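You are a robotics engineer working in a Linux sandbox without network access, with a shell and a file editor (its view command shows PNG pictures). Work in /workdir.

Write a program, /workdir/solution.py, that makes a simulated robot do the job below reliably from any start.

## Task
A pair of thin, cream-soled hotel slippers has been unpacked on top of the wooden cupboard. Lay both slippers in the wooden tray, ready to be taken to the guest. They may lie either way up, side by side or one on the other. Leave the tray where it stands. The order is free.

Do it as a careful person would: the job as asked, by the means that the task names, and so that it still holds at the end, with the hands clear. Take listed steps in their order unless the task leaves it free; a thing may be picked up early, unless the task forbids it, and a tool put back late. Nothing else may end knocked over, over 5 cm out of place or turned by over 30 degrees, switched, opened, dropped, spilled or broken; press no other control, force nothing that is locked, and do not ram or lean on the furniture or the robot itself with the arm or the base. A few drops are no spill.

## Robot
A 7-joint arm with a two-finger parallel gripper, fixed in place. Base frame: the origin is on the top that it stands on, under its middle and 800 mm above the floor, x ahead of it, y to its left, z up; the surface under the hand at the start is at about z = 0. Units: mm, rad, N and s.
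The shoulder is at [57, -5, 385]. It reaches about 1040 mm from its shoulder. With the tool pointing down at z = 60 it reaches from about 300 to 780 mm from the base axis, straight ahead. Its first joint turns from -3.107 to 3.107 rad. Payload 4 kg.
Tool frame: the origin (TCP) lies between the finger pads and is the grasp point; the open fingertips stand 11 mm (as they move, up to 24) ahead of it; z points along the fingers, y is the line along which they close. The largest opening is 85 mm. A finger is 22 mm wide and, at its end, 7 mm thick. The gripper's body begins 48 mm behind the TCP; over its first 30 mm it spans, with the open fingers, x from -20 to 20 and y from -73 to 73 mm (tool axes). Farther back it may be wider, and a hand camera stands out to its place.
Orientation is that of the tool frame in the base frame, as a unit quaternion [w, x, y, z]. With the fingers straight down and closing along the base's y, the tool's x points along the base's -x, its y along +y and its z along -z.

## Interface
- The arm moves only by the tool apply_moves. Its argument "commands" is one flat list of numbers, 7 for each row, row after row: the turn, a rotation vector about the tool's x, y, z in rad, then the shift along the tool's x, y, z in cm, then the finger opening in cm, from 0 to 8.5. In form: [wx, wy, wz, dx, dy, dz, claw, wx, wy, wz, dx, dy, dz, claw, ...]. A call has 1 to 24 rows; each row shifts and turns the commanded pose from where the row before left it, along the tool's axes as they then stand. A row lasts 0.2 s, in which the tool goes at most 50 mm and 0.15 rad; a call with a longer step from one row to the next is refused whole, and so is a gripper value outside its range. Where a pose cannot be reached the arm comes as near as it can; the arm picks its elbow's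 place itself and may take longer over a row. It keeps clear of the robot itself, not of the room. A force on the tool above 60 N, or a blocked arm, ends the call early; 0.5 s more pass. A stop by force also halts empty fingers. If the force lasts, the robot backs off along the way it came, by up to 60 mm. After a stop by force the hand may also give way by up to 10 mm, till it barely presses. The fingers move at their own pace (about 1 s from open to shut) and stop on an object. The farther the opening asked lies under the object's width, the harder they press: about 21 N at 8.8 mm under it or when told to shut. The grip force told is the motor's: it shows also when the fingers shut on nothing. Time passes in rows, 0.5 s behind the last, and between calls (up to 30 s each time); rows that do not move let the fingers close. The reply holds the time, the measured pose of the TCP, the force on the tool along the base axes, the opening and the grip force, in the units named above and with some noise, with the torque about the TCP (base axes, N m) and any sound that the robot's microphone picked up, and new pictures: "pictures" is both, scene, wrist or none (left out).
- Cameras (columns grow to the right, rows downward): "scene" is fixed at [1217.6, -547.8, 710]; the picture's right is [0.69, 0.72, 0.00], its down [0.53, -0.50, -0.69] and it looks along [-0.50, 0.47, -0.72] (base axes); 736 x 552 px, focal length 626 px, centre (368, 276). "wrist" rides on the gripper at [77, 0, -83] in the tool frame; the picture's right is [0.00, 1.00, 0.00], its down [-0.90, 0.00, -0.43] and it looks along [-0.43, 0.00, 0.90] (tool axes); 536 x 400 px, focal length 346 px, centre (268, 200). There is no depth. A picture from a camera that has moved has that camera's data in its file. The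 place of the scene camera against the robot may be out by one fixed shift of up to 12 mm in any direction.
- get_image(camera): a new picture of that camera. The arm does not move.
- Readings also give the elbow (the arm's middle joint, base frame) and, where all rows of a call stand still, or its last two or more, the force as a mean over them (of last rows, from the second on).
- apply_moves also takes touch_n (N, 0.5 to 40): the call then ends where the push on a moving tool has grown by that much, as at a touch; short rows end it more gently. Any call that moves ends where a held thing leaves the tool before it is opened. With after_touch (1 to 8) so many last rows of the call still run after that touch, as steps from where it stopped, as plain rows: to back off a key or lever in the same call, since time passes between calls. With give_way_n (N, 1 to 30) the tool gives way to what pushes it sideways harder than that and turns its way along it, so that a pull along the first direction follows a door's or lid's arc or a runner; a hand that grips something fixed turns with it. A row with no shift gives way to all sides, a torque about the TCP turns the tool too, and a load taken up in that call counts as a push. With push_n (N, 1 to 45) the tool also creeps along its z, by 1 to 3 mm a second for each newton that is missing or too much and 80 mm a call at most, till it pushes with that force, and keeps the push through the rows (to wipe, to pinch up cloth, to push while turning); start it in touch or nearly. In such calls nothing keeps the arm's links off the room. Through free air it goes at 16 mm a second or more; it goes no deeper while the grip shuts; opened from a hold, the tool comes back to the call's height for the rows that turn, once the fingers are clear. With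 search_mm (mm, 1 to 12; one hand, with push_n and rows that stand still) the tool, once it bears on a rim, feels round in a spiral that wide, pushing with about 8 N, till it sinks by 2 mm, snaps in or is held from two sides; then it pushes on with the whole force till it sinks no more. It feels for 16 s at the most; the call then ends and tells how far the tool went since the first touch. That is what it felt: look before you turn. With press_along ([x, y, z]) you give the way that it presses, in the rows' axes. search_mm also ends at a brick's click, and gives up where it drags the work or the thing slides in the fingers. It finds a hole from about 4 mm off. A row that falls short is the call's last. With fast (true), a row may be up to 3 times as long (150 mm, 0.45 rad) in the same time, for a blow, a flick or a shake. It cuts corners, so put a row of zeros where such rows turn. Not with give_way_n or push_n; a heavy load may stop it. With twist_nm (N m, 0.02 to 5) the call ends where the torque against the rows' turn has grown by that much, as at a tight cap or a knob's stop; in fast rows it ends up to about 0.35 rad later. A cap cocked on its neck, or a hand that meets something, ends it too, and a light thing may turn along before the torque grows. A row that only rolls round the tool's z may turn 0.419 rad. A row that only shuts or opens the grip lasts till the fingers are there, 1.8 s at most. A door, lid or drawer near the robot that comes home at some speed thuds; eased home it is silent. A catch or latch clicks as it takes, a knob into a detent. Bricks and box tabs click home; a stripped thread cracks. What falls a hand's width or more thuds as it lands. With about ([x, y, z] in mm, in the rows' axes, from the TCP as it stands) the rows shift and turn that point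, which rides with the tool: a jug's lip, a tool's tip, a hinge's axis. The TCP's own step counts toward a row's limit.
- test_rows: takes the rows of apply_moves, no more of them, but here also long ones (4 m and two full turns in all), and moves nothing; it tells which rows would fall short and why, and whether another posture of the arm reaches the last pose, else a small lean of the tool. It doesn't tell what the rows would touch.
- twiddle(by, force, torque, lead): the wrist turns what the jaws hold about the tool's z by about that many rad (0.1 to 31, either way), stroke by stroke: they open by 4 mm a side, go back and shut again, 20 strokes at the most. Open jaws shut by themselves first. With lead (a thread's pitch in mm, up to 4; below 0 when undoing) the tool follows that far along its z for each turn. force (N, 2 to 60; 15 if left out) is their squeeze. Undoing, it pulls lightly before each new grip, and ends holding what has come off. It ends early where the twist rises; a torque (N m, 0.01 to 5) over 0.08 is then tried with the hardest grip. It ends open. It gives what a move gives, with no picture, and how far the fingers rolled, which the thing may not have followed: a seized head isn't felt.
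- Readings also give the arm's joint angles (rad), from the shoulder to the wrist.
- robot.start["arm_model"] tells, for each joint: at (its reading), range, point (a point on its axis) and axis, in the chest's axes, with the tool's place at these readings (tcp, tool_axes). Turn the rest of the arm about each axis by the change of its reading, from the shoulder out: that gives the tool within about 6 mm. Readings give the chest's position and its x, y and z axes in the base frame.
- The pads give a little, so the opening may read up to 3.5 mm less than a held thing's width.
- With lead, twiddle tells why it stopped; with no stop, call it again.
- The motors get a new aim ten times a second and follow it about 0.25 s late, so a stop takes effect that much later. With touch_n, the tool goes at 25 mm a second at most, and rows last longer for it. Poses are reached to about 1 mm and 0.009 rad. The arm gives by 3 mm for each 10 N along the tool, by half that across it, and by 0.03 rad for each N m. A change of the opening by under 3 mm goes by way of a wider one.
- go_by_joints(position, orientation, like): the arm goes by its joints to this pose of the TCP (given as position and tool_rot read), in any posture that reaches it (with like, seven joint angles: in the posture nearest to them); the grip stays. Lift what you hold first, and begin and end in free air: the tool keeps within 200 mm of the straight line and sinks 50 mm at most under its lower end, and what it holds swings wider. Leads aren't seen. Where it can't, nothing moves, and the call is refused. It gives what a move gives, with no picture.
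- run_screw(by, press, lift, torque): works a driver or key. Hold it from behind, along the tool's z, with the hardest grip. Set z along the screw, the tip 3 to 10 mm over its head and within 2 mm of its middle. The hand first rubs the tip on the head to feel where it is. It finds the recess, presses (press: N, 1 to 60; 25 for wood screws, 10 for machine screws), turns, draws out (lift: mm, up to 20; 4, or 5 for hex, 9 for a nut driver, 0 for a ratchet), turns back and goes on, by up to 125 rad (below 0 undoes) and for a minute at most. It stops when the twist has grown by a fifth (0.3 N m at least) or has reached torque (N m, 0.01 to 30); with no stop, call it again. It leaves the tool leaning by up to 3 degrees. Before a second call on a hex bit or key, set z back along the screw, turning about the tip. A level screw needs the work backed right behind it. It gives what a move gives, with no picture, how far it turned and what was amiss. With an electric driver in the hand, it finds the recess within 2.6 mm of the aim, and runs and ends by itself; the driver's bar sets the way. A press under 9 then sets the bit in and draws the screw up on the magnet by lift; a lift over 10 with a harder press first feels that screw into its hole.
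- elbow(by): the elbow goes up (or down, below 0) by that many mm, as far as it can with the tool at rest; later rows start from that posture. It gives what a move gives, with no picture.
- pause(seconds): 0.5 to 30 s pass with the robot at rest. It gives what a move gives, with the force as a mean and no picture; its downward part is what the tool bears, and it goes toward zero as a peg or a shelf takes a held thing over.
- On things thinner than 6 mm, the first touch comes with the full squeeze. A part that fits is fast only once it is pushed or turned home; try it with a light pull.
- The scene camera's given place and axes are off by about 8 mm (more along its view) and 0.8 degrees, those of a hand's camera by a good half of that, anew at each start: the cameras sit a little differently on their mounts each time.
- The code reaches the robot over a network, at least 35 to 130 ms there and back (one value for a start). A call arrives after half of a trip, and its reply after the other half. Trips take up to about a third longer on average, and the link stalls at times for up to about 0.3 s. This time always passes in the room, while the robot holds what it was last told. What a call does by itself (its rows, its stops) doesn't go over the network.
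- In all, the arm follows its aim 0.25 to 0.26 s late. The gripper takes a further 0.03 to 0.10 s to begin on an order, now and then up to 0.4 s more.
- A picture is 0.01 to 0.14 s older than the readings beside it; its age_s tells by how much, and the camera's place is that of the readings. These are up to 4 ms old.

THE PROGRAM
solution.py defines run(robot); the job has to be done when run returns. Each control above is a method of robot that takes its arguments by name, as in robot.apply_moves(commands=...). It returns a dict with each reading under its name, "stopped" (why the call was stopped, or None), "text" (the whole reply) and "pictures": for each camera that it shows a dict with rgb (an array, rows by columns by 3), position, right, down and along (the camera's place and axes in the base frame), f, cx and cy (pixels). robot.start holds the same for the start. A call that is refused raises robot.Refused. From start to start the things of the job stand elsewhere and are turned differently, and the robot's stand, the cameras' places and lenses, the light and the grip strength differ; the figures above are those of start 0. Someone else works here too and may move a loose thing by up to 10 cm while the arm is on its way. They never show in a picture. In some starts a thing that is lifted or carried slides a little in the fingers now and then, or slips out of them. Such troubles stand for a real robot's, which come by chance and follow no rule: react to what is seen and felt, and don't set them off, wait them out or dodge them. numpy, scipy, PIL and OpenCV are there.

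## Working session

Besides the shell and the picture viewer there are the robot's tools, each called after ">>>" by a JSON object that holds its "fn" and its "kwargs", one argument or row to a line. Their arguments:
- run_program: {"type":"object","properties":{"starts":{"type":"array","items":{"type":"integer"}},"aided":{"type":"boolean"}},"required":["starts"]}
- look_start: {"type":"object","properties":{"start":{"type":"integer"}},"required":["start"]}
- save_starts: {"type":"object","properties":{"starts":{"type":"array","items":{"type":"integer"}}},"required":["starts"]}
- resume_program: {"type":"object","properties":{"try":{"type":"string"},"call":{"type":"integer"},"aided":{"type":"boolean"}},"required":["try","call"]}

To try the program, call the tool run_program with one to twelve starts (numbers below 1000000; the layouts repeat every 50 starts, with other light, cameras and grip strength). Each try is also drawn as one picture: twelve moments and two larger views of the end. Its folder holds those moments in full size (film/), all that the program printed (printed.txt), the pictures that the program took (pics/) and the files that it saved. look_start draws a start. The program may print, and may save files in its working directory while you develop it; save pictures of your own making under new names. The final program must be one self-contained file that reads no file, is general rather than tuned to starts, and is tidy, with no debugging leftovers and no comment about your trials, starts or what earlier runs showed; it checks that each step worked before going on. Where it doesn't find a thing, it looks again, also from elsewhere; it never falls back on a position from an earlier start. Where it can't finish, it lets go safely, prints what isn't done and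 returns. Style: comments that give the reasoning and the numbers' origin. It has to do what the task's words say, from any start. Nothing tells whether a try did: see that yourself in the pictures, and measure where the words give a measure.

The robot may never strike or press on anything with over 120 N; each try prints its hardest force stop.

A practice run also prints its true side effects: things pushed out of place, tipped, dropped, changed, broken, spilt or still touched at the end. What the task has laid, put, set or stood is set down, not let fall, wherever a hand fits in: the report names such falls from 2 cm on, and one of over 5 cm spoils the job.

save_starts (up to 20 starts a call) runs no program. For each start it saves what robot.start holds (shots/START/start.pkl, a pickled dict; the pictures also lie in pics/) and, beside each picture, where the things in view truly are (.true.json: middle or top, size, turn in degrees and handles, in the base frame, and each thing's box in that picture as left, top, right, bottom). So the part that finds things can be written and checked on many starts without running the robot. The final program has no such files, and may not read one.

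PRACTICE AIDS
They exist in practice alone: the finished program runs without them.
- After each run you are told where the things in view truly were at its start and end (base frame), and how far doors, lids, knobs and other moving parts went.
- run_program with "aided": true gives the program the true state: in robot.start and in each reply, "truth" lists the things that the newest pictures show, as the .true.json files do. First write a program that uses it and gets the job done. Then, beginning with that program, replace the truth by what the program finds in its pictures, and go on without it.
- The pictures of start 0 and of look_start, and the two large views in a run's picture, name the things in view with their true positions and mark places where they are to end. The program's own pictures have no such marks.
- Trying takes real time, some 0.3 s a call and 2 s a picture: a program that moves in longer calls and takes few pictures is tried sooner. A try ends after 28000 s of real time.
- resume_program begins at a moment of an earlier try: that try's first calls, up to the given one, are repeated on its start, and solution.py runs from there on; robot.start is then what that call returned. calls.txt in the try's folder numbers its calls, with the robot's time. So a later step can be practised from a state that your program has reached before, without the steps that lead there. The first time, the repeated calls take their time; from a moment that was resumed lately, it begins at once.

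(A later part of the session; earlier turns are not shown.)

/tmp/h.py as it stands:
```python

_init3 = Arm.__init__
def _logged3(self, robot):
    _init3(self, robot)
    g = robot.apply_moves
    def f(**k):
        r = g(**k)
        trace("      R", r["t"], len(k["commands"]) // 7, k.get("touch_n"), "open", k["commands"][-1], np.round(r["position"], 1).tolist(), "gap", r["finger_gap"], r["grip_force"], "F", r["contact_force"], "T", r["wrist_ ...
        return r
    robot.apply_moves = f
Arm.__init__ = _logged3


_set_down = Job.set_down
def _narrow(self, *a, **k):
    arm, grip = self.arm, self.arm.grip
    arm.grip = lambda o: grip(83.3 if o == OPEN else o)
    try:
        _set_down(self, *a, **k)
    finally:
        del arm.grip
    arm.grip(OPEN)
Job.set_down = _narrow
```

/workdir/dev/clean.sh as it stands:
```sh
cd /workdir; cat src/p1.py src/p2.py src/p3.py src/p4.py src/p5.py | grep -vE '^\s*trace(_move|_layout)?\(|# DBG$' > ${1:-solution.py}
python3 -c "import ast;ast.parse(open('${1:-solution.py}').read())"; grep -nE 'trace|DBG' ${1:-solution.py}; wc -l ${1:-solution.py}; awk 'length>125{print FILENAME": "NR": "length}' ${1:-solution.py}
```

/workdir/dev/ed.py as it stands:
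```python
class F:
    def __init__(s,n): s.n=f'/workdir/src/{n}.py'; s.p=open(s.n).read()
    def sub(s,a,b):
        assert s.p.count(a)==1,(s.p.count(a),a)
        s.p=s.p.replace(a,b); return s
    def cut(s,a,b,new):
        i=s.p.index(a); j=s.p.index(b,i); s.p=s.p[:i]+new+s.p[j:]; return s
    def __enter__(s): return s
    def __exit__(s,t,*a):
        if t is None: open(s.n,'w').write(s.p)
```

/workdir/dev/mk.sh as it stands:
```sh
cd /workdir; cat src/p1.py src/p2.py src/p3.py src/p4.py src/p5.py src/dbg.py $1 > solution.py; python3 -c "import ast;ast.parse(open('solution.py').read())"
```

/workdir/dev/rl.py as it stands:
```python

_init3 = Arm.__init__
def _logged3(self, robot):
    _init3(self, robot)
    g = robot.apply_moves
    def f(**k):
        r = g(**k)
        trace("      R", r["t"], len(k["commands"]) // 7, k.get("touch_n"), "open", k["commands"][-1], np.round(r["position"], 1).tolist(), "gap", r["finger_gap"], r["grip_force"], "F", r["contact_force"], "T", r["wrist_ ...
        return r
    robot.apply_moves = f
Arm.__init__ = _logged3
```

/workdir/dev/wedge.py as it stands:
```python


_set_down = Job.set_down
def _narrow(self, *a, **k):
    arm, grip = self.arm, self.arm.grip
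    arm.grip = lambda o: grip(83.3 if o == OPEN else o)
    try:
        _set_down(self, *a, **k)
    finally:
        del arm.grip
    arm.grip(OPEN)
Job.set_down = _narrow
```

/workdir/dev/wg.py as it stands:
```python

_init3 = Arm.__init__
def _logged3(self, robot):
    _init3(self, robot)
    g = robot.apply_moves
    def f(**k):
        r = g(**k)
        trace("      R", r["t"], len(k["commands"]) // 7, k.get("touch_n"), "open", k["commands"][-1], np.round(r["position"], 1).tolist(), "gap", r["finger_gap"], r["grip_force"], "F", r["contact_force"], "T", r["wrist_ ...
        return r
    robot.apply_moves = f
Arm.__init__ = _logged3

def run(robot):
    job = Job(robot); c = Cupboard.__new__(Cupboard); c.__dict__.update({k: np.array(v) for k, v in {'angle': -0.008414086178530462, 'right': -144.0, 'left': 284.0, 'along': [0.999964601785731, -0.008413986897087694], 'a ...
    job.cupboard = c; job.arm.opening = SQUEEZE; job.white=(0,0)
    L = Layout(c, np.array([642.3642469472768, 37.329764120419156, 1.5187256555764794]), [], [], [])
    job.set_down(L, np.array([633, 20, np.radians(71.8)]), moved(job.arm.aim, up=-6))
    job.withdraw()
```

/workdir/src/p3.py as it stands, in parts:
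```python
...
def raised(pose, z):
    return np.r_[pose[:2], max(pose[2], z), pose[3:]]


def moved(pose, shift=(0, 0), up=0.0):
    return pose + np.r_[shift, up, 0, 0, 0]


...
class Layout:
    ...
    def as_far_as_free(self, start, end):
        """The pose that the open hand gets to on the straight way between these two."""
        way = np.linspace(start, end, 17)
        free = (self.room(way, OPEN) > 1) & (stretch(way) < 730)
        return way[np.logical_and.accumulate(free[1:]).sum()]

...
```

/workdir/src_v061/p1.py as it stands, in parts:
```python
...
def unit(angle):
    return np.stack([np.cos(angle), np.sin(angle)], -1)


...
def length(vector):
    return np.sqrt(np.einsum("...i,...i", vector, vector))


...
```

>>> {"fn": "run_program", "kwargs": {
  "starts": [359,352,370,376,361,355,367,373],
  "aided": true
}}

```text
start 359: the program ran to its end; ended at 217 s after 113 calls; force stops 0; side effects: none; picture: runs/075_start359/film.png
truly, at the start (base frame, mm): grey-edged slipper middle [362.0, -28.0, 6.0]; tea tray top [643.0, 39.0, 9.0], turned -93.0 degrees; grey-edged slipper middle [355.0, 119.0, 6.0]
truly, at the end (base frame, mm): grey-edged slipper middle [602.0, -15.0, 15.0]; tea tray top [645.0, 31.0, 9.0], turned -93.0 degrees; grey-edged slipper middle [667.0, 81.0, 19.0]; wooden tray middle [645.0, 31.0, 31.0], turned -93.0 degrees
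truly, parts that move: top amenity cupboard drawer slides from 0 (shut) to 308 (open) mm: 0 at the start, 0 to 0 on the way, 0 at the end; left amenity cupboard door turns from 0 (shut) to 108 (open) degrees: 0 at the start, 0 to 0 on the way, 0 at the end; middle amenity cupboard drawer slides from 0 (shut) to 308 (open) mm: 0 at the start, 0 to 0 on the way, 0 at the end
Trying again: the slipper has swung down between the fingers.
Both slippers lie in the tray.

start 352: the program ran to its end; ended at 165 s after 81 calls; force stops 0; side effects: none; picture: runs/075_start352/film.png
truly, at the start (base frame, mm): grey-edged slipper middle [312.0, -28.0, 6.0]; tea tray top [686.0, 28.0, 9.0], turned -4.0 degrees; grey-edged slipper middle [308.0, 119.0, 6.0]; wooden tray middle [686.0, 28.0, 31.0], turned -4.0 degrees
truly, at the end (base frame, mm): grey-edged slipper middle [735.0, 40.0, 23.0]; tea tray top [686.0, 28.0, 9.0], turned -4.0 degrees; grey-edged slipper middle [637.0, 36.0, 15.0]; wooden tray middle [686.0, 28.0, 31.0], turned -4.0 degrees
truly, parts that move: top amenity cupboard drawer slides from 0 (shut) to 308 (open) mm: 0 at the start, 0 to 0 on the way, 0 at the end; middle amenity cupboard drawer slides from 0 (shut) to 308 (open) mm: 0 at the start, 0 to 0 on the way, 0 at the end; left amenity cupboard door turns from 0 (shut) to 108 (open) degrees: 0 at the start, 0 to 0 on the way, 0 at the end
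Both slippers lie in the tray.

start 370: the program ran to its end; ended at 291 s after 138 calls; force stops 0; side effects: none; picture: runs/075_start370/film.png
truly, at the start (base frame, mm): grey-edged slipper middle [362.0, -78.0, 6.0]; tea tray top [953.0, 6.0, 9.0], turned -6.0 degrees; grey-edged slipper middle [358.0, 69.0, 6.0]
truly, at the end (base frame, mm): grey-edged slipper middle [959.0, 9.0, 23.0]; tea tray top [953.0, 6.0, 9.0], turned -6.0 degrees; grey-edged slipper middle [957.0, -22.0, 15.0]
truly, parts that move: top amenity cupboard drawer slides from 0 (shut) to 308 (open) mm: 0 at the start, 0 to 0 on the way, 0 at the end; left amenity cupboard door turns from 0 (shut) to 108 (open) degrees: 0 at the start, 0 to 0 on the way, 0 at the end
Trying again: the slipper brushed against something.
Both slippers lie in the tray.

start 376: the program ran to its end; ended at 182 s after 90 calls; force stops 0; side effects: none; picture: runs/075_start376/film.png
truly, at the start (base frame, mm): grey-edged slipper middle [362.0, -78.0, 6.0]; tea tray top [825.0, -20.0, 9.0], turned 102.0 degrees; grey-edged slipper middle [358.0, 69.0, 6.0]
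truly, at the end (base frame, mm): grey-edged slipper middle [844.0, -13.0, 23.0]; tea tray top [824.0, -15.0, 9.0], turned 102.0 degrees; grey-edged slipper middle [814.0, -19.0, 15.0]
truly, parts that move: left amenity cupboard door turns from 0 (shut) to 108 (open) degrees: 0 at the start, 0 to 0 on the way, 0 at the end
Both slippers lie in the tray.

start 361: the program ran to its end; ended at 166 s after 78 calls; force stops 0; side effects: none; picture: runs/075_start361/film.png
truly, at the start (base frame, mm): grey-edged slipper middle [362.0, -28.0, 6.0]; tea tray top [717.0, 51.0, 9.0], turned -75.0 degrees; grey-edged slipper middle [358.0, 119.0, 6.0]; wooden tray middle [717.0, 51.0, 31.0], turned -75.0 degrees
truly, at the end (base frame, mm): grey-edged slipper middle [717.0, 12.0, 22.0]; tea tray top [717.0, 51.0, 9.0], turned -75.0 degrees; grey-edged slipper middle [673.0, 98.0, 15.0]; wooden tray middle [717.0, 51.0, 31.0], turned -75.0 degrees
truly, parts that move: top amenity cupboard drawer slides from 0 (shut) to 308 (open) mm: 0 at the start, 0 to 0 on the way, 0 at the end; left amenity cupboard door turns from 0 (shut) to 108 (open) degrees: 0 at the start, 0 to 0 on the way, 0 at the end
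Both slippers lie in the tray.

start 355: the program ran to its end; ended at 232 s after 117 calls; force stops 0; side effects: none; picture: runs/075_start355/film.png
truly, at the start (base frame, mm): grey-edged slipper middle [312.0, -78.0, 6.0]; tea tray top [850.0, 12.0, 9.0], turned 21.0 degrees; grey-edged slipper middle [308.0, 69.0, 6.0]
truly, at the end (base frame, mm): grey-edged slipper middle [847.0, 36.0, 25.0]; tea tray top [849.0, 12.0, 9.0], turned 21.0 degrees; grey-edged slipper middle [845.0, 26.0, 15.0]
truly, parts that move: top amenity cupboard drawer slides from 0 (shut) to 308 (open) mm: 0 at the start, 0 to 0 on the way, 0 at the end
Both slippers lie in the tray.

start 367: the program ran to its end; ended at 215 s after 103 calls; force stops 0; side effects: none; picture: runs/075_start367/film.png
truly, at the start (base frame, mm): grey-edged slipper middle [312.0, -78.0, 6.0]; tea tray top [776.0, -29.0, 9.0], turned 97.0 degrees; grey-edged slipper middle [308.0, 69.0, 6.0]; wooden tray middle [776.0, -29.0, 31.0], turned 97.0 degrees
truly, at the end (base frame, mm): grey-edged slipper middle [773.0, -35.0, 34.0]; tea tray top [776.0, -30.0, 9.0], turned 97.0 degrees; grey-edged slipper middle [759.0, -91.0, 34.0]; wooden tray middle [776.0, -30.0, 31.0], turned 97.0 degrees
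truly, parts that move: top amenity cupboard drawer slides from 0 (shut) to 308 (open) mm: 0 at the start, 0 to 0 on the way, 0 at the end; middle amenity cupboard drawer slides from 0 (shut) to 308 (open) mm: 0 at the start, 0 to 0 on the way, 0 at the end; left amenity cupboard door turns from 0 (shut) to 108 (open) degrees: 0 at the start, 0 to 0 on the way, 0 at the end
Both slippers lie in the tray.

start 373: the program ran to its end; ended at 161 s after 77 calls; force stops 0; side effects: none; picture: runs/075_start373/film.png
truly, at the start (base frame, mm): grey-edged slipper middle [362.0, -28.0, 6.0]; tea tray top [688.0, 68.0, 9.0], turned 87.0 degrees; grey-edged slipper middle [358.0, 119.0, 6.0]; wooden tray middle [688.0, 68.0, 31.0], turned 87.0 degrees
truly, at the end (base frame, mm): grey-edged slipper middle [714.0, 75.0, 22.0]; tea tray top [688.0, 68.0, 9.0], turned 87.0 degrees; grey-edged slipper middle [678.0, 125.0, 15.0]; wooden tray middle [688.0, 68.0, 31.0], turned 87.0 degrees
truly, parts that move: top amenity cupboard drawer slides from 0 (shut) to 308 (open) mm: 0 at the start, 0 to 0 on the way, 0 at the end; middle amenity cupboard drawer slides from 0 (shut) to 308 (open) mm: 0 at the start, 0 to 0 on the way, 0 at the end; left amenity cupboard door turns from 0 (shut) to 108 (open) degrees: 0 at the start, 0 to 0 on the way, 0 at the end
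Both slippers lie in the tray.
```

```bash
cd /workdir; for d in runs/075_*; do echo $d $(grep -E "still held|^   way|^   open" $d/trace.txt | awk '/way/{printf " w%s",$2} /still/{printf " HELD"} /open/{printf " (%s)",$3}'); done
```

```text
runs/075_start352 (2.1) w0 HELD (0.0) w1 (0.0) w0
runs/075_start355 (1.5) w0 HELD (0.2) w1 (2.2) w0 HELD (2.0) w1 HELD (0.2) w2
runs/075_start359 (2.9) w0 HELD (11.1) w1 (0.1) w0 (0.0) w0
runs/075_start361 (0.0) w0 (0.0) w0
runs/075_start367 (0.8) w0 HELD (1.5) w1 HELD (1.1) w2 HELD (0.7) w3 (0.1) w0
runs/075_start370 (0.0) w0 (0.1) w0 (0.2) w0
runs/075_start373 (0.0) w0 (0.0) w0
runs/075_start376 (1.1) w0 HELD (1.3) w1 HELD (0.0) w2 (0.1) w0
```

View /workdir/runs/075_start367/film.png

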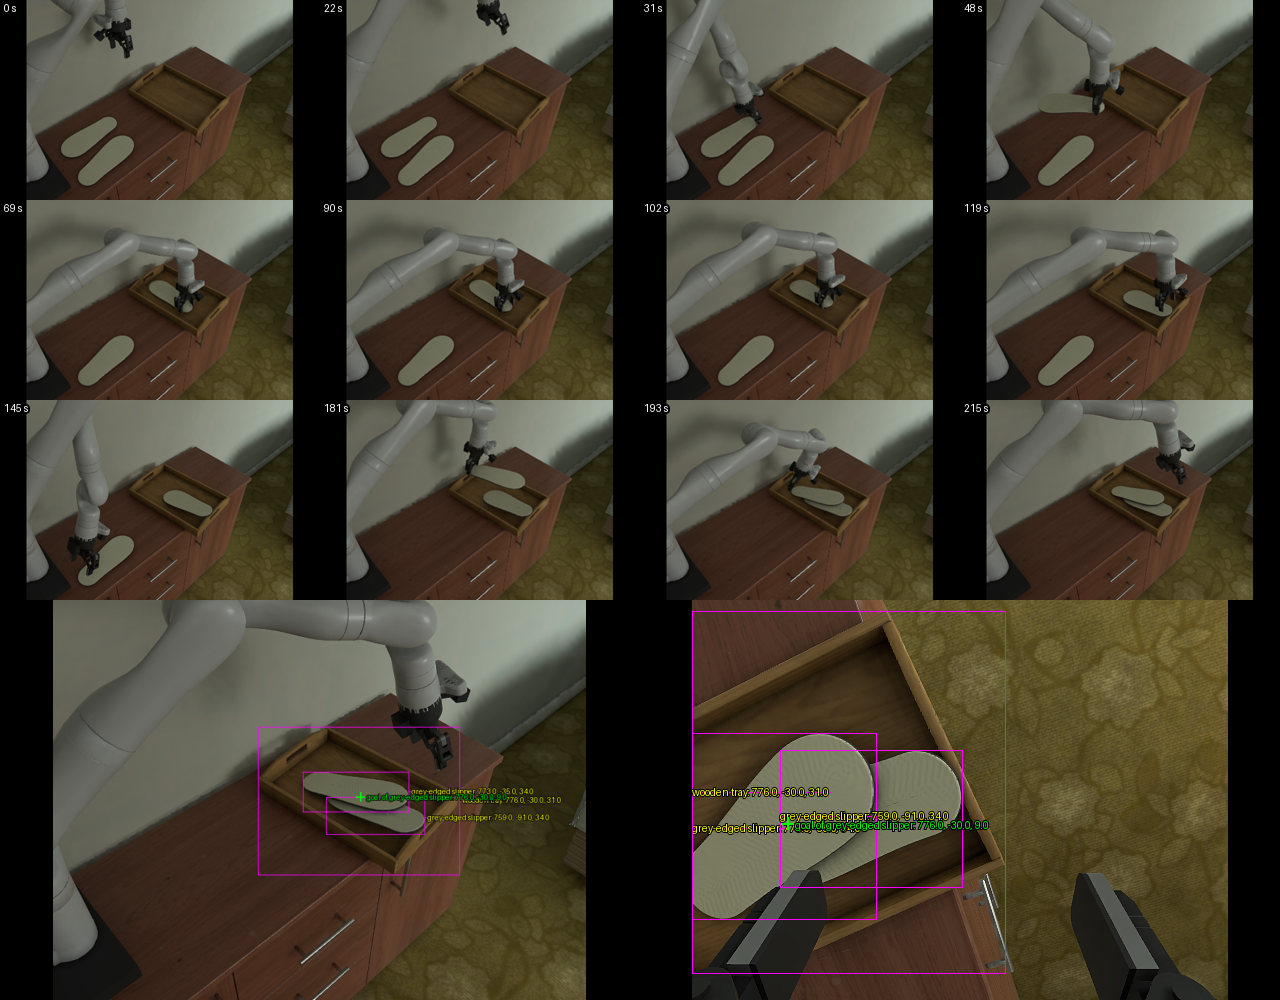

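```bash
cd /workdir && grep -A40 -m1 "laid" runs/075_start367/trace.txt | grep -v "^      h" | cut -c1-190; grep "^t " runs/075_start367/trace.txt; echo; grep -B12 -A18 -m1 "laid" runs/075_start359/trace.txt | grep -v "^      h" | cut -c1-190; grep -B3 -A3 "SETBACK" runs/075_start370/trace.txt | cut -c1-250
```

```text
   laid [-0.5  1.4  4.3] True [1.3, 0.8, 1.3] 73.0
      R 69.5 1 None open 6.5 [753.8, -106.9, 26.6] gap 73.0 26.8 F [0.0, 0.4, 0.1] T [0.02, 0.01, 0.04] 
      R 70.5 1 None open 8.33 [753.8, -106.9, 26.5] gap 84.0 0.8 F [0.4, 0.4, -0.3] T [0.0, 0.02, -0.07] 
   open 84.0 0.8
   way 0 1 [ 752.8 -121.5   29.6  -90.9   -0.1   -7.4]
      R 72.7 8 None open 8.33 [754.1, -120.9, 57.9] gap 84.3 1.4 F [-0.6, 0.8, 0.0] T [0.04, 0.02, 0.0] 
      R 73.8 1 None open 6.5 [754.1, -120.9, 57.9] gap 73.4 26.2 F [0.4, -1.0, -0.4] T [-0.01, 0.02, -0.03] 
   still held 73.4 26.2
      R 75.1 3 None open 6.5 [753.9, -107.4, 56.7] gap 71.8 27.6 F [-0.2, -0.3, -0.2] T [0.04, -0.02, 0.0] 
      R 76.9 6 3 open 6.5 [754.0, -107.0, 28.0] gap 72.2 28.4 F [-0.5, -0.6, -0.4] T [0.07, 0.02, 0.05] 
      R 77.9 1 None open 8.33 [753.8, -107.3, 27.8] gap 84.0 1.5 F [-0.5, -0.6, 0.3] T [0.03, -0.02, 0.01] 
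   open 84.0 1.5
   way 1 3 [ 767.8 -210.2   26.6  -83.4    3.7   -7.8]
      R 83.3 22 None open 8.33 [769.1, -208.3, 54.9] gap 83.5 1.1 F [0.6, 0.9, -2.3] T [-0.02, -0.01, -0.04] 
      R 84.5 1 None open 6.5 [768.6, -209.0, 54.7] gap 72.0 27.9 F [0.9, 2.9, -0.1] T [0.05, -0.03, 0.01] 
   still held 72.0 27.9
      R 88.2 15 None open 6.5 [753.3, -105.7, 54.7] gap 72.0 26.8 F [0.3, 0.9, -0.9] T [0.01, 0.04, -0.02] 
      R 90.0 6 3 open 6.5 [753.8, -106.7, 27.5] gap 72.4 27.4 F [0.4, -0.4, -0.1] T [0.06, 0.01, 0.0] 
      R 90.9 1 None open 8.33 [753.7, -106.7, 27.4] gap 83.3 1.1 F [0.0, -1.0, -0.6] T [0.04, -0.03, -0.02] 
   open 83.3 1.1
   way 2 3 [ 767.8 -210.2   26.6  -83.4    3.7   -7.8]
      R 96.4 22 None open 8.33 [769.0, -209.1, 54.7] gap 83.3 1.5 F [1.0, -0.1, -0.7] T [-0.01, 0.04, 0.04] 
      R 97.6 1 None open 6.5 [769.2, -208.9, 55.1] gap 73.3 25.7 F [-0.5, 0.6, 0.2] T [0.0, 0.0, 0.02] 
   still held 73.3 25.7
      R 101.8 15 None open 6.5 [753.9, -107.4, 55.8] gap 73.3 25.1 F [0.3, 0.4, 1.1] T [-0.02, 0.03, -0.01] 
      R 103.6 6 3 open 6.5 [754.1, -107.4, 28.7] gap 73.3 24.7 F [0.5, -0.6, 0.4] T [0.02, 0.01, -0.01] 
      R 104.4 1 None open 8.33 [753.9, -107.4, 28.3] gap 83.9 0.7 F [0.0, 0.7, -0.5] T [-0.02, 0.0, -0.02] 
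   open 83.9 0.7
   way 3 3 [ 767.8 -210.2   26.6  -83.4    3.7   -7.8]
      R 109.8 22 None open 8.33 [768.9, -210.1, 55.5] gap 83.0 0.1 F [-0.3, -0.3, 0.2] T [0.02, -0.03, 0.0] 
      R 115.4 1 None open 6.5 [768.8, -210.1, 55.0] gap 65.2 0.0 F [0.2, -0.2, 1.0] T [-0.01, -0.02, -0.03] 
      R 116.6 1 None open 8.33 [768.9, -210.1, 55.0] gap 83.0 0.1 F [-0.1, -1.0, -0.1] T [-0.01, 0.0, 0.04] 
      R 117.3 1 None open 8.5 [768.9, -210.1, 55.0] gap 83.0 0.1 F [1.1, 0.2, -0.1] T [0.01, -0.05, -0.02] 
      R 118.7 3 None open 8.5 [767.8, -209.0, 111.4] gap 83.0 0.1 F [0.1, 0.4, -0.5] T [0.02, 0.0, -0.04] 
      R 123.0 14 None open 8.5 [738.7, -29.1, 415.8] gap 83.0 0.1 F [-0.4, -1.0, -0.7] T [-0.01, -0.02, -0.03] 
      R 124.0 2 None open 8.5 [738.8, -29.1, 415.6] gap 83.0 0.0 F [-0.8, -0.3, -0.1] T [-0.02, 0.01, -0.01] 
      R 126.7 10 None open 8.5 [440.4, 18.5, 349.9] gap 83.0 0.0 F [0.6, -0.7, 0.2] T [0.0, -0.01, -0.04] 
      R 127.7 2 None open 8.5 [440.9, 18.4, 349.9] gap 83.0 0.0 F [-0.6, 0.8, 0.0] T [0.02, 0.01, -0.03] 
      R 131.7 12 None open 8.5 [741.6, -228.4, 297.2] gap 83.0 0.1 F [-0.8, 0.5, 0.2] T [0.01, -0.03, 0.01] 
      R 132.7 2 None open 8.5 [740.8, -227.6, 297.1] gap 83.0 0.0 F [0.3, -0.5, 0.4] T [0.01, 0.0, 0.02] 
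t 133 q [-0.3  0.9 -0.   0.9  0.   1.1 -0. ] tray (778 -32 97) out (304 -81 7) in (761 -108 91)
t 13 q [-0.2  0.7 -0.3  0.9  0.2  1.2 -0.1] tray (778 -31 97) out (322 67 -177) (303 -81 7) in
t 133 q [-0.3  0.9 -0.   0.9  0.   1.1 -0. ] tray (778 -32 97) out (304 -81 7) in (761 -108 91)
t 210 q [-0.3  0.9  0.1  0.9 -0.   1.1  0. ] tray (778 -32 97) out in (760 -124 92) (774 -25 -67)

      R 39.3 4 None open 6.5 [256.5, -43.8, 80.1] gap 77.9 18.8 F [0.3, 1.4, 0.9] T [0.0, 0.03, 0.0] 
      R 41.3 7 None open 6.5 [252.9, -43.9, 181.1] gap 77.9 18.2 F [-0.4, -0.4, 0.2] T [0.04, 0.06, 0.01] 
      R 59.9 21 2.5 open 6.5 [599.2, -81.6, 179.8] gap 77.9 18.1 F [0.7, 0.2, -0.3] T [-0.04, 0.01, -0.01] 
   tray change [ 3.  -0.2  0.3] held
      R 62.4 4 None open 6.5 [602.1, -80.7, 121.3] gap 77.9 18.1 F [-0.2, -0.4, 0.0] T [0.03, 0.01, 0.01] 
      R 66.7 19 3 open 6.5 [603.1, -81.0, 28.2] gap 77.9 19.4 F [-0.8, 0.6, 1.1] T [0.05, -0.01, 0.01] 
   laid [ 1.9 -1.6  6. ] False [-0.8, 0.6, 1.1] 77.9
      R 68.0 1 None open 8.33 [602.9, -81.1, 28.0] gap 84.3 2.9 F [-0.6, -0.2, -0.5] T [0.01, -0.01, 0.0] 
   open 84.3 2.9
   way 0 1 [596.8 -92.7  30.2  71.9  -4.7 -14.3]
      R 70.2 8 None open 8.33 [597.9, -94.2, 57.7] gap 84.3 2.6 F [0.4, 0.8, -0.7] T [-0.03, 0.01, -0.03] 
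      R 71.2 1 None open 6.5 [597.9, -94.0, 57.3] gap 77.8 19.4 F [-0.3, 1.1, -0.3] T [-0.05, -0.01, 0.0] 
   still held 77.8 19.4
      R 72.5 3 None open 6.5 [602.3, -80.6, 55.9] gap 77.8 19.5 F [0.4, -0.7, 0.4] T [0.01, -0.01, -0.03] 
      R 74.2 6 3 open 6.5 [601.9, -81.0, 27.9] gap 77.8 19.0 F [-0.6, -0.1, 0.6] T [0.07, -0.03, -0.01] 
      R 76.0 1 None open 8.33 [601.8, -81.2, 27.9] gap 81.3 11.1 F [-0.6, 0.0, 0.3] T [0.04, 0.01, 0.0] 
   open 81.3 11.1
   way 1 3 [ 593.5 -136.1   25.1   86.9   -0.8  -14. ]
      R 80.0 16 None open 8.33 [594.5, -137.7, 39.1] gap 82.3 0.1 F [-0.7, -0.3, 0.1] T [0.0, 0.01, 0.0] stopped in row 15: the held thing left the tool; t
   stop: stopped in row 15: the held thing left the tool; the commanded pose is now the measured one
      R 81.2 3 None open 8.33 [593.3, -135.5, 53.5] gap 82.3 0.1 F [0.5, 0.5, 0.5] T [0.01, 0.07, -0.01] 
      R 82.2 1 None open 6.5 [593.4, -135.4, 53.5] gap 65.0 0.0 F [1.1, 0.2, -0.2] T [-0.03, 0.01, -0.02] 
      R 83.4 1 None open 8.33 [593.4, -135.4, 53.5] gap 83.0 0.0 F [-0.1, -0.6, 0.7] T [0.0, -0.01, 0.03] 
      R 84.1 1 None open 8.5 [593.4, -135.4, 53.5] gap 83.0 0.0 F [-0.7, 0.2, -0.2] T [0.0, 0.02, 0.03] 
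      R 85.3 3 None open 8.5 [592.7, -135.3, 110.4] gap 83.0 0.1 F [-0.2, -0.7, -1.0] T [0.01, 0.01, -0.01] 
      R 86.8 1 None open 6.5 [481.8, 74.7, 47.1] gap 64.8 0.1 F [-0.2, 0.6, -0.4] T [-0.01, 0.04, 0.0] 
      R 87.9 1 None open 8.33 [481.8, 74.7, 47.1] gap 83.9 0.1 F [0.0, -1.0, -0.3] T [0.01, 0.01, -0.01] 
      R 88.7 1 None open 8.5 [481.8, 74.7, 47.0] gap 83.9 0.1 F [0.4, -1.1, 0.1] T [0.0, 0.01, 0.01] 
SETBACK the slipper brushed against something
      R 89.8 3 None open 8.5 [481.5, 73.8, 109.7] gap 83.9 0.2 F [0.0, -0.2, -0.2] T [-0.02, 0.03, 0.01] 
      R 93.9 13 None open 8.5 [461.9, 50.1, 238.0] gap 83.9 0.1 F [0.2, 0.0, -0.3] T [0.04, 0.01, 0.01] 
      R 96.7 11 None open 8.5 [443.1, 27.5, 342.2] gap 83.9 0.1 F [-0.6, 0.7, -0.6] T [-0.04, 0.0, -0.04] 
```

```bash
cd /workdir/dev && python3 - <<'E'
from ed import F
with F('p3') as f:
    f.sub('''            way = [raised(pose, before[2]), before, self.as_far_as_free(before, past)]
''','''            deepest = self.as_far_as_free(before, past)
            # The hand eases off again, since a heel that is lifted along the wall stays propped on it.
            way = [raised(pose, before[2]), before, deepest, deepest, moved(deepest, 7 * unit(square))]
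''')
    f.sub('20 * length(past - way[2])','20 * length(past - deepest)')
E
cd /workdir; sed -i 's/83.3/83.6/' dev/wedge.py; cat dev/rl.py dev/wedge.py > /tmp/h.py; sh dev/mk.sh dev/wg.py
```

```text
(no output)
```

>>> {"fn": "resume_program", "kwargs": {
  "try": "062_start359",
  "call": 26
}}

```text
start 359: the program ran to its end; ended at 84 s after 12 calls; force stops 0; side effects: none; picture: runs/076_start359/film.png
truly, at the start (base frame, mm): grey-edged slipper middle [362.0, -28.0, 6.0]; tea tray top [643.0, 39.0, 9.0], turned -93.0 degrees; grey-edged slipper middle [355.0, 119.0, 6.0]
truly, at the end (base frame, mm): grey-edged slipper middle [611.0, -7.0, 15.0]; tea tray top [643.0, 39.0, 9.0], turned -93.0 degrees; grey-edged slipper middle [355.0, 119.0, 6.0]; wooden tray middle [643.0, 39.0, 31.0], turned -93.0 degrees; top amenity cupboard drawer middle [550.0, 3.0, -170.0], slid to 0.0 (shut 0.0, open 308.0)
truly, parts that move: top amenity cupboard drawer slides from 0 (shut) to 308 (open) mm: 0 at the start, 0 to 0 on the way, 0 at the end; middle amenity cupboard drawer slides from 0 (shut) to 308 (open) mm: 0 at the start, 0 to 0 on the way, 0 at the end
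```

```bash
cd /workdir && cut -c1-170 runs/076_start359/trace.txt; sed -i 's/83.6/83.3/' dev/wedge.py; cat dev/rl.py dev/wedge.py > /tmp/h.py; sh dev/mk.sh /tmp/h.py
```

```text
      R 67.2 1 3 open 6.5 [601.4, -81.2, 28.5] gap 77.0 21.4 F [0.3, 0.6, 1.0] T [-0.01, -0.02, 0.0] 
      h 77.0 21.4
   laid [ 0.1 -0.2  6.5] False [0.3, 0.6, 1.0] 77.0
      R 68.1 1 None open 8.5 [601.4, -81.2, 28.4] gap 85.4 0.0 F [0.2, -0.1, -0.3] T [-0.01, -0.01, -0.01] 
   open 85.4 0.0
   way 0 1 [596.9 -94.3  30.   71.6  -4.7 -14. ]
      R 70.3 8 None open 8.5 [597.1, -94.3, 57.3] gap 85.4 0.2 F [0.7, -0.2, 0.8] T [-0.04, 0.01, 0.01] 
      R 71.5 1 None open 6.5 [597.0, -94.2, 57.8] gap 78.0 19.1 F [0.2, 0.9, -0.3] T [-0.03, 0.01, 0.02] 
   still held 78.0 19.1
      R 72.8 3 None open 6.5 [600.8, -80.4, 55.5] gap 78.0 19.5 F [0.0, 0.7, 0.3] T [-0.02, -0.02, 0.0] 
      R 74.6 6 3 open 6.5 [601.0, -79.9, 26.9] gap 78.0 19.0 F [-0.2, 0.2, -0.3] T [0.02, -0.01, -0.04] 
      R 75.6 1 None open 8.5 [601.0, -80.0, 28.0] gap 85.3 0.1 F [-0.6, 0.3, 0.1] T [0.0, 0.02, -0.01] 
   open 85.3 0.1
   way 1 5 [ 603.6 -129.7   25.1   86.8   -0.7  -14. ]
      R 80.4 19 None open 8.5 [603.2, -128.9, 53.5] gap 85.3 0.1 F [0.3, 0.4, 0.5] T [0.01, 0.01, 0.0] 
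      R 81.6 1 None open 6.5 [603.2, -128.8, 53.5] gap 65.2 0.1 F [-0.4, 0.8, -0.2] T [0.01, 0.03, 0.0] 
      R 82.7 1 None open 8.5 [603.2, -128.8, 53.4] gap 85.5 0.2 F [-0.3, -0.4, -0.5] T [-0.04, 0.01, -0.04] 
      R 83.9 3 None open 8.5 [601.7, -129.9, 110.5] gap 85.5 0.0 F [0.2, 0.1, 0.4] T [-0.02, 0.0, 0.02] 
```

>>> {"fn": "run_program", "kwargs": {
  "starts": [359,352,376,355,367,409,417,426],
  "aided": true
}}

```text
start 359: the program ran to its end; ended at 163 s after 83 calls; force stops 0; side effects: none; picture: runs/077_start359/film.png
truly, at the start (base frame, mm): grey-edged slipper middle [362.0, -28.0, 6.0]; tea tray top [643.0, 39.0, 9.0], turned -93.0 degrees; grey-edged slipper middle [355.0, 119.0, 6.0]
truly, at the end (base frame, mm): grey-edged slipper middle [599.0, -6.0, 15.0]; tea tray top [645.0, 39.0, 9.0], turned -93.0 degrees; grey-edged slipper middle [666.0, 89.0, 19.0]; wooden tray middle [645.0, 39.0, 31.0], turned -93.0 degrees
truly, parts that move: top amenity cupboard drawer slides from 0 (shut) to 308 (open) mm: 0 at the start, 0 to 0 on the way, 0 at the end; left amenity cupboard door turns from 0 (shut) to 108 (open) degrees: 0 at the start, 0 to 0 on the way, 0 at the end; middle amenity cupboard drawer slides from 0 (shut) to 308 (open) mm: 0 at the start, 0 to 0 on the way, 0 at the end
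Both slippers lie in the tray.

start 352: the program ran to its end; ended at 176 s after 87 calls; force stops 0; side effects: none; picture: runs/077_start352/film.png
truly, at the start (base frame, mm): grey-edged slipper middle [312.0, -28.0, 6.0]; tea tray top [686.0, 28.0, 9.0], turned -4.0 degrees; grey-edged slipper middle [308.0, 119.0, 6.0]; wooden tray middle [686.0, 28.0, 31.0], turned -4.0 degrees
truly, at the end (base frame, mm): grey-edged slipper middle [736.0, 40.0, 23.0]; tea tray top [686.0, 28.0, 9.0], turned -4.0 degrees; grey-edged slipper middle [638.0, 35.0, 15.0]; wooden tray middle [686.0, 28.0, 31.0], turned -4.0 degrees
truly, parts that move: top amenity cupboard drawer slides from 0 (shut) to 308 (open) mm: 0 at the start, 0 to 0 on the way, 0 at the end; middle amenity cupboard drawer slides from 0 (shut) to 308 (open) mm: 0 at the start, 0 to 0 on the way, 0 at the end; left amenity cupboard door turns from 0 (shut) to 108 (open) degrees: 0 at the start, 0 to 0 on the way, 0 at the end
Both slippers lie in the tray.

start 376: the program ran to its end; ended at 169 s after 84 calls; force stops 0; side effects: none; picture: runs/077_start376/film.png
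truly, at the start (base frame, mm): grey-edged slipper middle [362.0, -78.0, 6.0]; tea tray top [825.0, -20.0, 9.0], turned 102.0 degrees; grey-edged slipper middle [358.0, 69.0, 6.0]
truly, at the end (base frame, mm): grey-edged slipper middle [837.0, -2.0, 23.0]; tea tray top [825.0, -20.0, 9.0], turned 102.0 degrees; grey-edged slipper middle [813.0, -21.0, 15.0]
truly, parts that move: left amenity cupboard door turns from 0 (shut) to 108 (open) degrees: 0 at the start, 0 to 0 on the way, 0 at the end
Both slippers lie in the tray.

start 355: the program ran to its end; ended at 230 s after 117 calls; force stops 0; side effects: none; picture: runs/077_start355/film.png
truly, at the start (base frame, mm): grey-edged slipper middle [312.0, -78.0, 6.0]; tea tray top [850.0, 12.0, 9.0], turned 21.0 degrees; grey-edged slipper middle [308.0, 69.0, 6.0]
truly, at the end (base frame, mm): grey-edged slipper middle [800.0, 5.0, 23.0]; tea tray top [850.0, 12.0, 9.0], turned 21.0 degrees; grey-edged slipper middle [845.0, 25.0, 15.0]
truly, parts that move: top amenity cupboard drawer slides from 0 (shut) to 308 (open) mm: 0 at the start, 0 to 0 on the way, 0 at the end
Both slippers lie in the tray.

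start 367: the program ran to its end; ended at 178 s after 86 calls; force stops 0; side effects: none; picture: runs/077_start367/film.png
truly, at the start (base frame, mm): grey-edged slipper middle [312.0, -78.0, 6.0]; tea tray top [776.0, -29.0, 9.0], turned 97.0 degrees; grey-edged slipper middle [308.0, 69.0, 6.0]; wooden tray middle [776.0, -29.0, 31.0], turned 97.0 degrees
truly, at the end (base frame, mm): grey-edged slipper middle [775.0, 7.0, 23.0]; tea tray top [776.0, -30.0, 9.0], turned 97.0 degrees; grey-edged slipper middle [755.0, -75.0, 15.0]
truly, parts that move: top amenity cupboard drawer slides from 0 (shut) to 308 (open) mm: 0 at the start, 0 to 0 on the way, 0 at the end; middle amenity cupboard drawer slides from 0 (shut) to 308 (open) mm: 0 at the start, 0 to 0 on the way, 0 at the end; left amenity cupboard door turns from 0 (shut) to 108 (open) degrees: 0 at the start, 0 to 0 on the way, 0 at the end
Both slippers lie in the tray.

start 409: the program ran to its end; ended at 159 s after 78 calls; force stops 0; side effects: none; picture: runs/077_start409/film.png
truly, at the start (base frame, mm): grey-edged slipper middle [362.0, -28.0, 6.0]; tea tray top [643.0, 39.0, 9.0], turned -93.0 degrees; grey-edged slipper middle [355.0, 119.0, 6.0]; wooden tray middle [643.0, 39.0, 31.0], turned -93.0 degrees
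truly, at the end (base frame, mm): grey-edged slipper middle [641.0, 21.0, 15.0]; tea tray top [645.0, 39.0, 9.0], turned -93.0 degrees; grey-edged slipper middle [677.0, 83.0, 24.0]; wooden tray middle [645.0, 39.0, 31.0], turned -93.0 degrees
truly, parts that move: top amenity cupboard drawer slides from 0 (shut) to 308 (open) mm: 0 at the start, 0 to 0 on the way, 0 at the end; left amenity cupboard door turns from 0 (shut) to 108 (open) degrees: 0 at the start, 0 to 0 on the way, 0 at the end; middle amenity cupboard drawer slides from 0 (shut) to 308 (open) mm: 0 at the start, 0 to 0 on the way, 0 at the end
Both slippers lie in the tray.

start 417: the program ran to its end; ended at 174 s after 87 calls; force stops 0; side effects: none; picture: runs/077_start417/film.png
truly, at the start (base frame, mm): grey-edged slipper middle [312.0, -78.0, 6.0]; tea tray top [776.0, -29.0, 9.0], turned 97.0 degrees; grey-edged slipper middle [308.0, 69.0, 6.0]
truly, at the end (base frame, mm): grey-edged slipper middle [793.0, -23.0, 22.0]; tea tray top [776.0, -29.0, 9.0], turned 97.0 degrees; grey-edged slipper middle [751.0, -30.0, 15.0]
truly, parts that move: top amenity cupboard drawer slides from 0 (shut) to 308 (open) mm: 0 at the start, 0 to 0 on the way, 0 at the end; middle amenity cupboard drawer slides from 0 (shut) to 308 (open) mm: 0 at the start, 0 to 0 on the way, 0 at the end; left amenity cupboard door turns from 0 (shut) to 108 (open) degrees: 0 at the start, 0 to 0 on the way, 0 at the end
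Both slippers lie in the tray.

start 426: the program ran to its end; ended at 194 s after 103 calls; force stops 0; side effects: none; picture: runs/077_start426/film.png
truly, at the start (base frame, mm): grey-edged slipper middle [362.0, -78.0, 6.0]; tea tray top [825.0, -20.0, 9.0], turned 102.0 degrees; grey-edged slipper middle [358.0, 69.0, 6.0]
truly, at the end (base frame, mm): grey-edged slipper middle [839.0, -7.0, 23.0]; tea tray top [825.0, -20.0, 9.0], turned 102.0 degrees; grey-edged slipper middle [775.0, 15.0, 15.0]
truly, parts that move: top amenity cupboard drawer slides from 0 (shut) to 308 (open) mm: 0 at the start, 0 to 0 on the way, 0 at the end; middle amenity cupboard drawer slides from 0 (shut) to 308 (open) mm: 0 at the start, 0 to 0 on the way, 0 at the end; left amenity cupboard door turns from 0 (shut) to 108 (open) degrees: 0 at the start, 0 to 0 on the way, 0 at the end
Both slippers lie in the tray.
```

```bash
cd /workdir; for d in runs/077_*; do echo $d $(grep -E "still held|^   way|^   open" $d/trace.txt | awk '/way/{printf " w%s",$2} /still/{printf " HELD"} /open/{printf " (%s)",$3}'); done
```

```text
runs/077_start352 (1.2) w0 HELD (1.5) w1 HELD (0.0) w2 (0.0) w0
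runs/077_start355 (1.6) w0 HELD (1.8) w1 HELD (0.1) w2 (2.3) w0 HELD (0.0) w1
runs/077_start359 (3.3) w0 HELD (2.0) w1 (0.1) w0
runs/077_start367 (1.6) w0 HELD (1.5) w1 (0.1) w0
runs/077_start376 (1.7) w0 HELD (0.0) w1 (0.2) w0
runs/077_start409 (1.0) w0 (0.1) w0
runs/077_start417 (1.4) w0 HELD (0.0) w1 (0.0) w0
runs/077_start426 (2.0) w0 HELD (0.4) w1 (0.0) w0 HELD (0.0) w1 HELD (0.0) w2
```

```bash
cd /workdir && sh dev/clean.sh && python3 -c "import solution; print('ok')" && diff dev/solution_v061.py solution.py; cp solution.py dev/solution_v078.py; rm -rf src_v078; cp -r src src_v078; md5sum solution.py
```

```text
1642 solution.py
ok
764a765,792
>     def as_far_as_free(self, start, end):
>         """The pose that the open hand gets to on the straight way between these two."""
>         way = np.linspace(start, end, 17)
>         free = (self.room(way, OPEN) > 1) & (stretch(way) < 730)
>         return way[np.logical_and.accumulate(free[1:]).sum()]
> 
>     def stripping(self, lie, pose):
>         """Poses that draw a slipper in the tray heel first against an end wall, and the hand on past it; or None.
> 
>         The heel juts out only 26 mm behind the fingers, so it goes square at the wall, with the hand leaning away.
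>         """
>         if tray_gap(self.tray, lie) > 0:
>             return None
>         square = self.tray[2] + np.pi * (np.cos(lie[2] - self.tray[2]) < 0)
>         turns, found = np.full(2, pose[3] + wrap(square - lie[2])), []
>         for aside, lean in grid(np.arange(-60, 61, 10), np.radians(np.arange(-28, 1, 7))):
>             touch = np.array([HALF_LENGTH + HEEL_HOLD - TRAY_IN[0], aside])
>             spots = laid(touch + [[10, 0], [-22, 0]], np.r_[self.tray[:2], square])
>             leans = leaned_into_reach(on_tips(spots, turns, lean * unit(np.full(2, square)), OPEN, FLOOR))[:, 4:]
>             # The fingertips pass over the other slipper, yet the heel stays below the slot in the handle.
>             before, past = on_tips(spots, turns, leans, OPEN, FLOOR + THICKNESS * len(self.inside) + 3)
>             deepest = self.as_far_as_free(before, past)
>             # The hand eases off again, since a heel that is lifted along the wall stays propped on it.
>             way = [raised(pose, before[2]), before, deepest, deepest, moved(deepest, 7 * unit(square))]
>             if np.allclose(self.as_far_as_free(*way[:2]), before):
>                 found.append((length((before - pose) * [1, 1, 1, 0, 200, 200]) + 20 * length(past - deepest), way))
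>         return min(found, key=first, default=(0, None))[1]
> 
1345c1373
<                 self.set_down(layout, lie, grasp, run=30)
---
>                 self.set_down(layout, lie, grasp)
1348c1376
<         self.set_down(layout, goal, pose, run=130)
---
>         self.set_down(layout, goal, pose)
1447,1451c1475,1476
<     def set_down(self, layout, lie, pose, run):
<         """Lower the heel till it is borne, open, and make sure that the slipper stays behind.
< 
<         If it does not, it is drawn heel first by up to `run` mm, till the tray's wall strips it off.
<         """
---
>     def set_down(self, layout, lie, pose):
>         """Lower the heel till it is borne, open, and make sure that the slipper stays behind."""
1461c1486
<         for distance in (14, run, run, run):
---
>         for attempt in range(5):
1463,1467c1488,1492
<             # Backing toward the heel's narrow end frees a slipper that is wedged between the open fingers.
<             backs = np.linspace(low, moved(low, -distance * unit(lie[2]), 2), distance // 2 + 1)
<             free = (layout.room(backs, OPEN) > 2) & (stretch(backs) < 730)
<             back = backs[np.logical_and.accumulate(free[1:]).sum()]
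<             arm.go(back, moved(back, up=28), stride=7)
---
>             # The heel may be wedged between the open fingers. Backing toward its narrow end mostly frees it;
>             # if the slipper comes along, the tray's wall strips it off.
>             back = layout.as_far_as_free(low, moved(low, -(14 + 20 * attempt) * unit(lie[2]), 2))
>             way = (attempt and layout.stripping(lie, low)) or [back]
>             arm.go(*way, moved(way[-1], up=28), stride=7, turn=0.06)
1471c1496,1498
<             arm.go(back, low, stride=5, touch_n=3)
---
>             # Level first: the heel may have risen into the slot in the tray's handle.
>             arm.go(moved(low, up=28), stride=7, turn=0.06)
>             arm.go(low, stride=5, touch_n=3)
61dff8cc2764e0ec5d7e10f48ec9213a  solution.py
```

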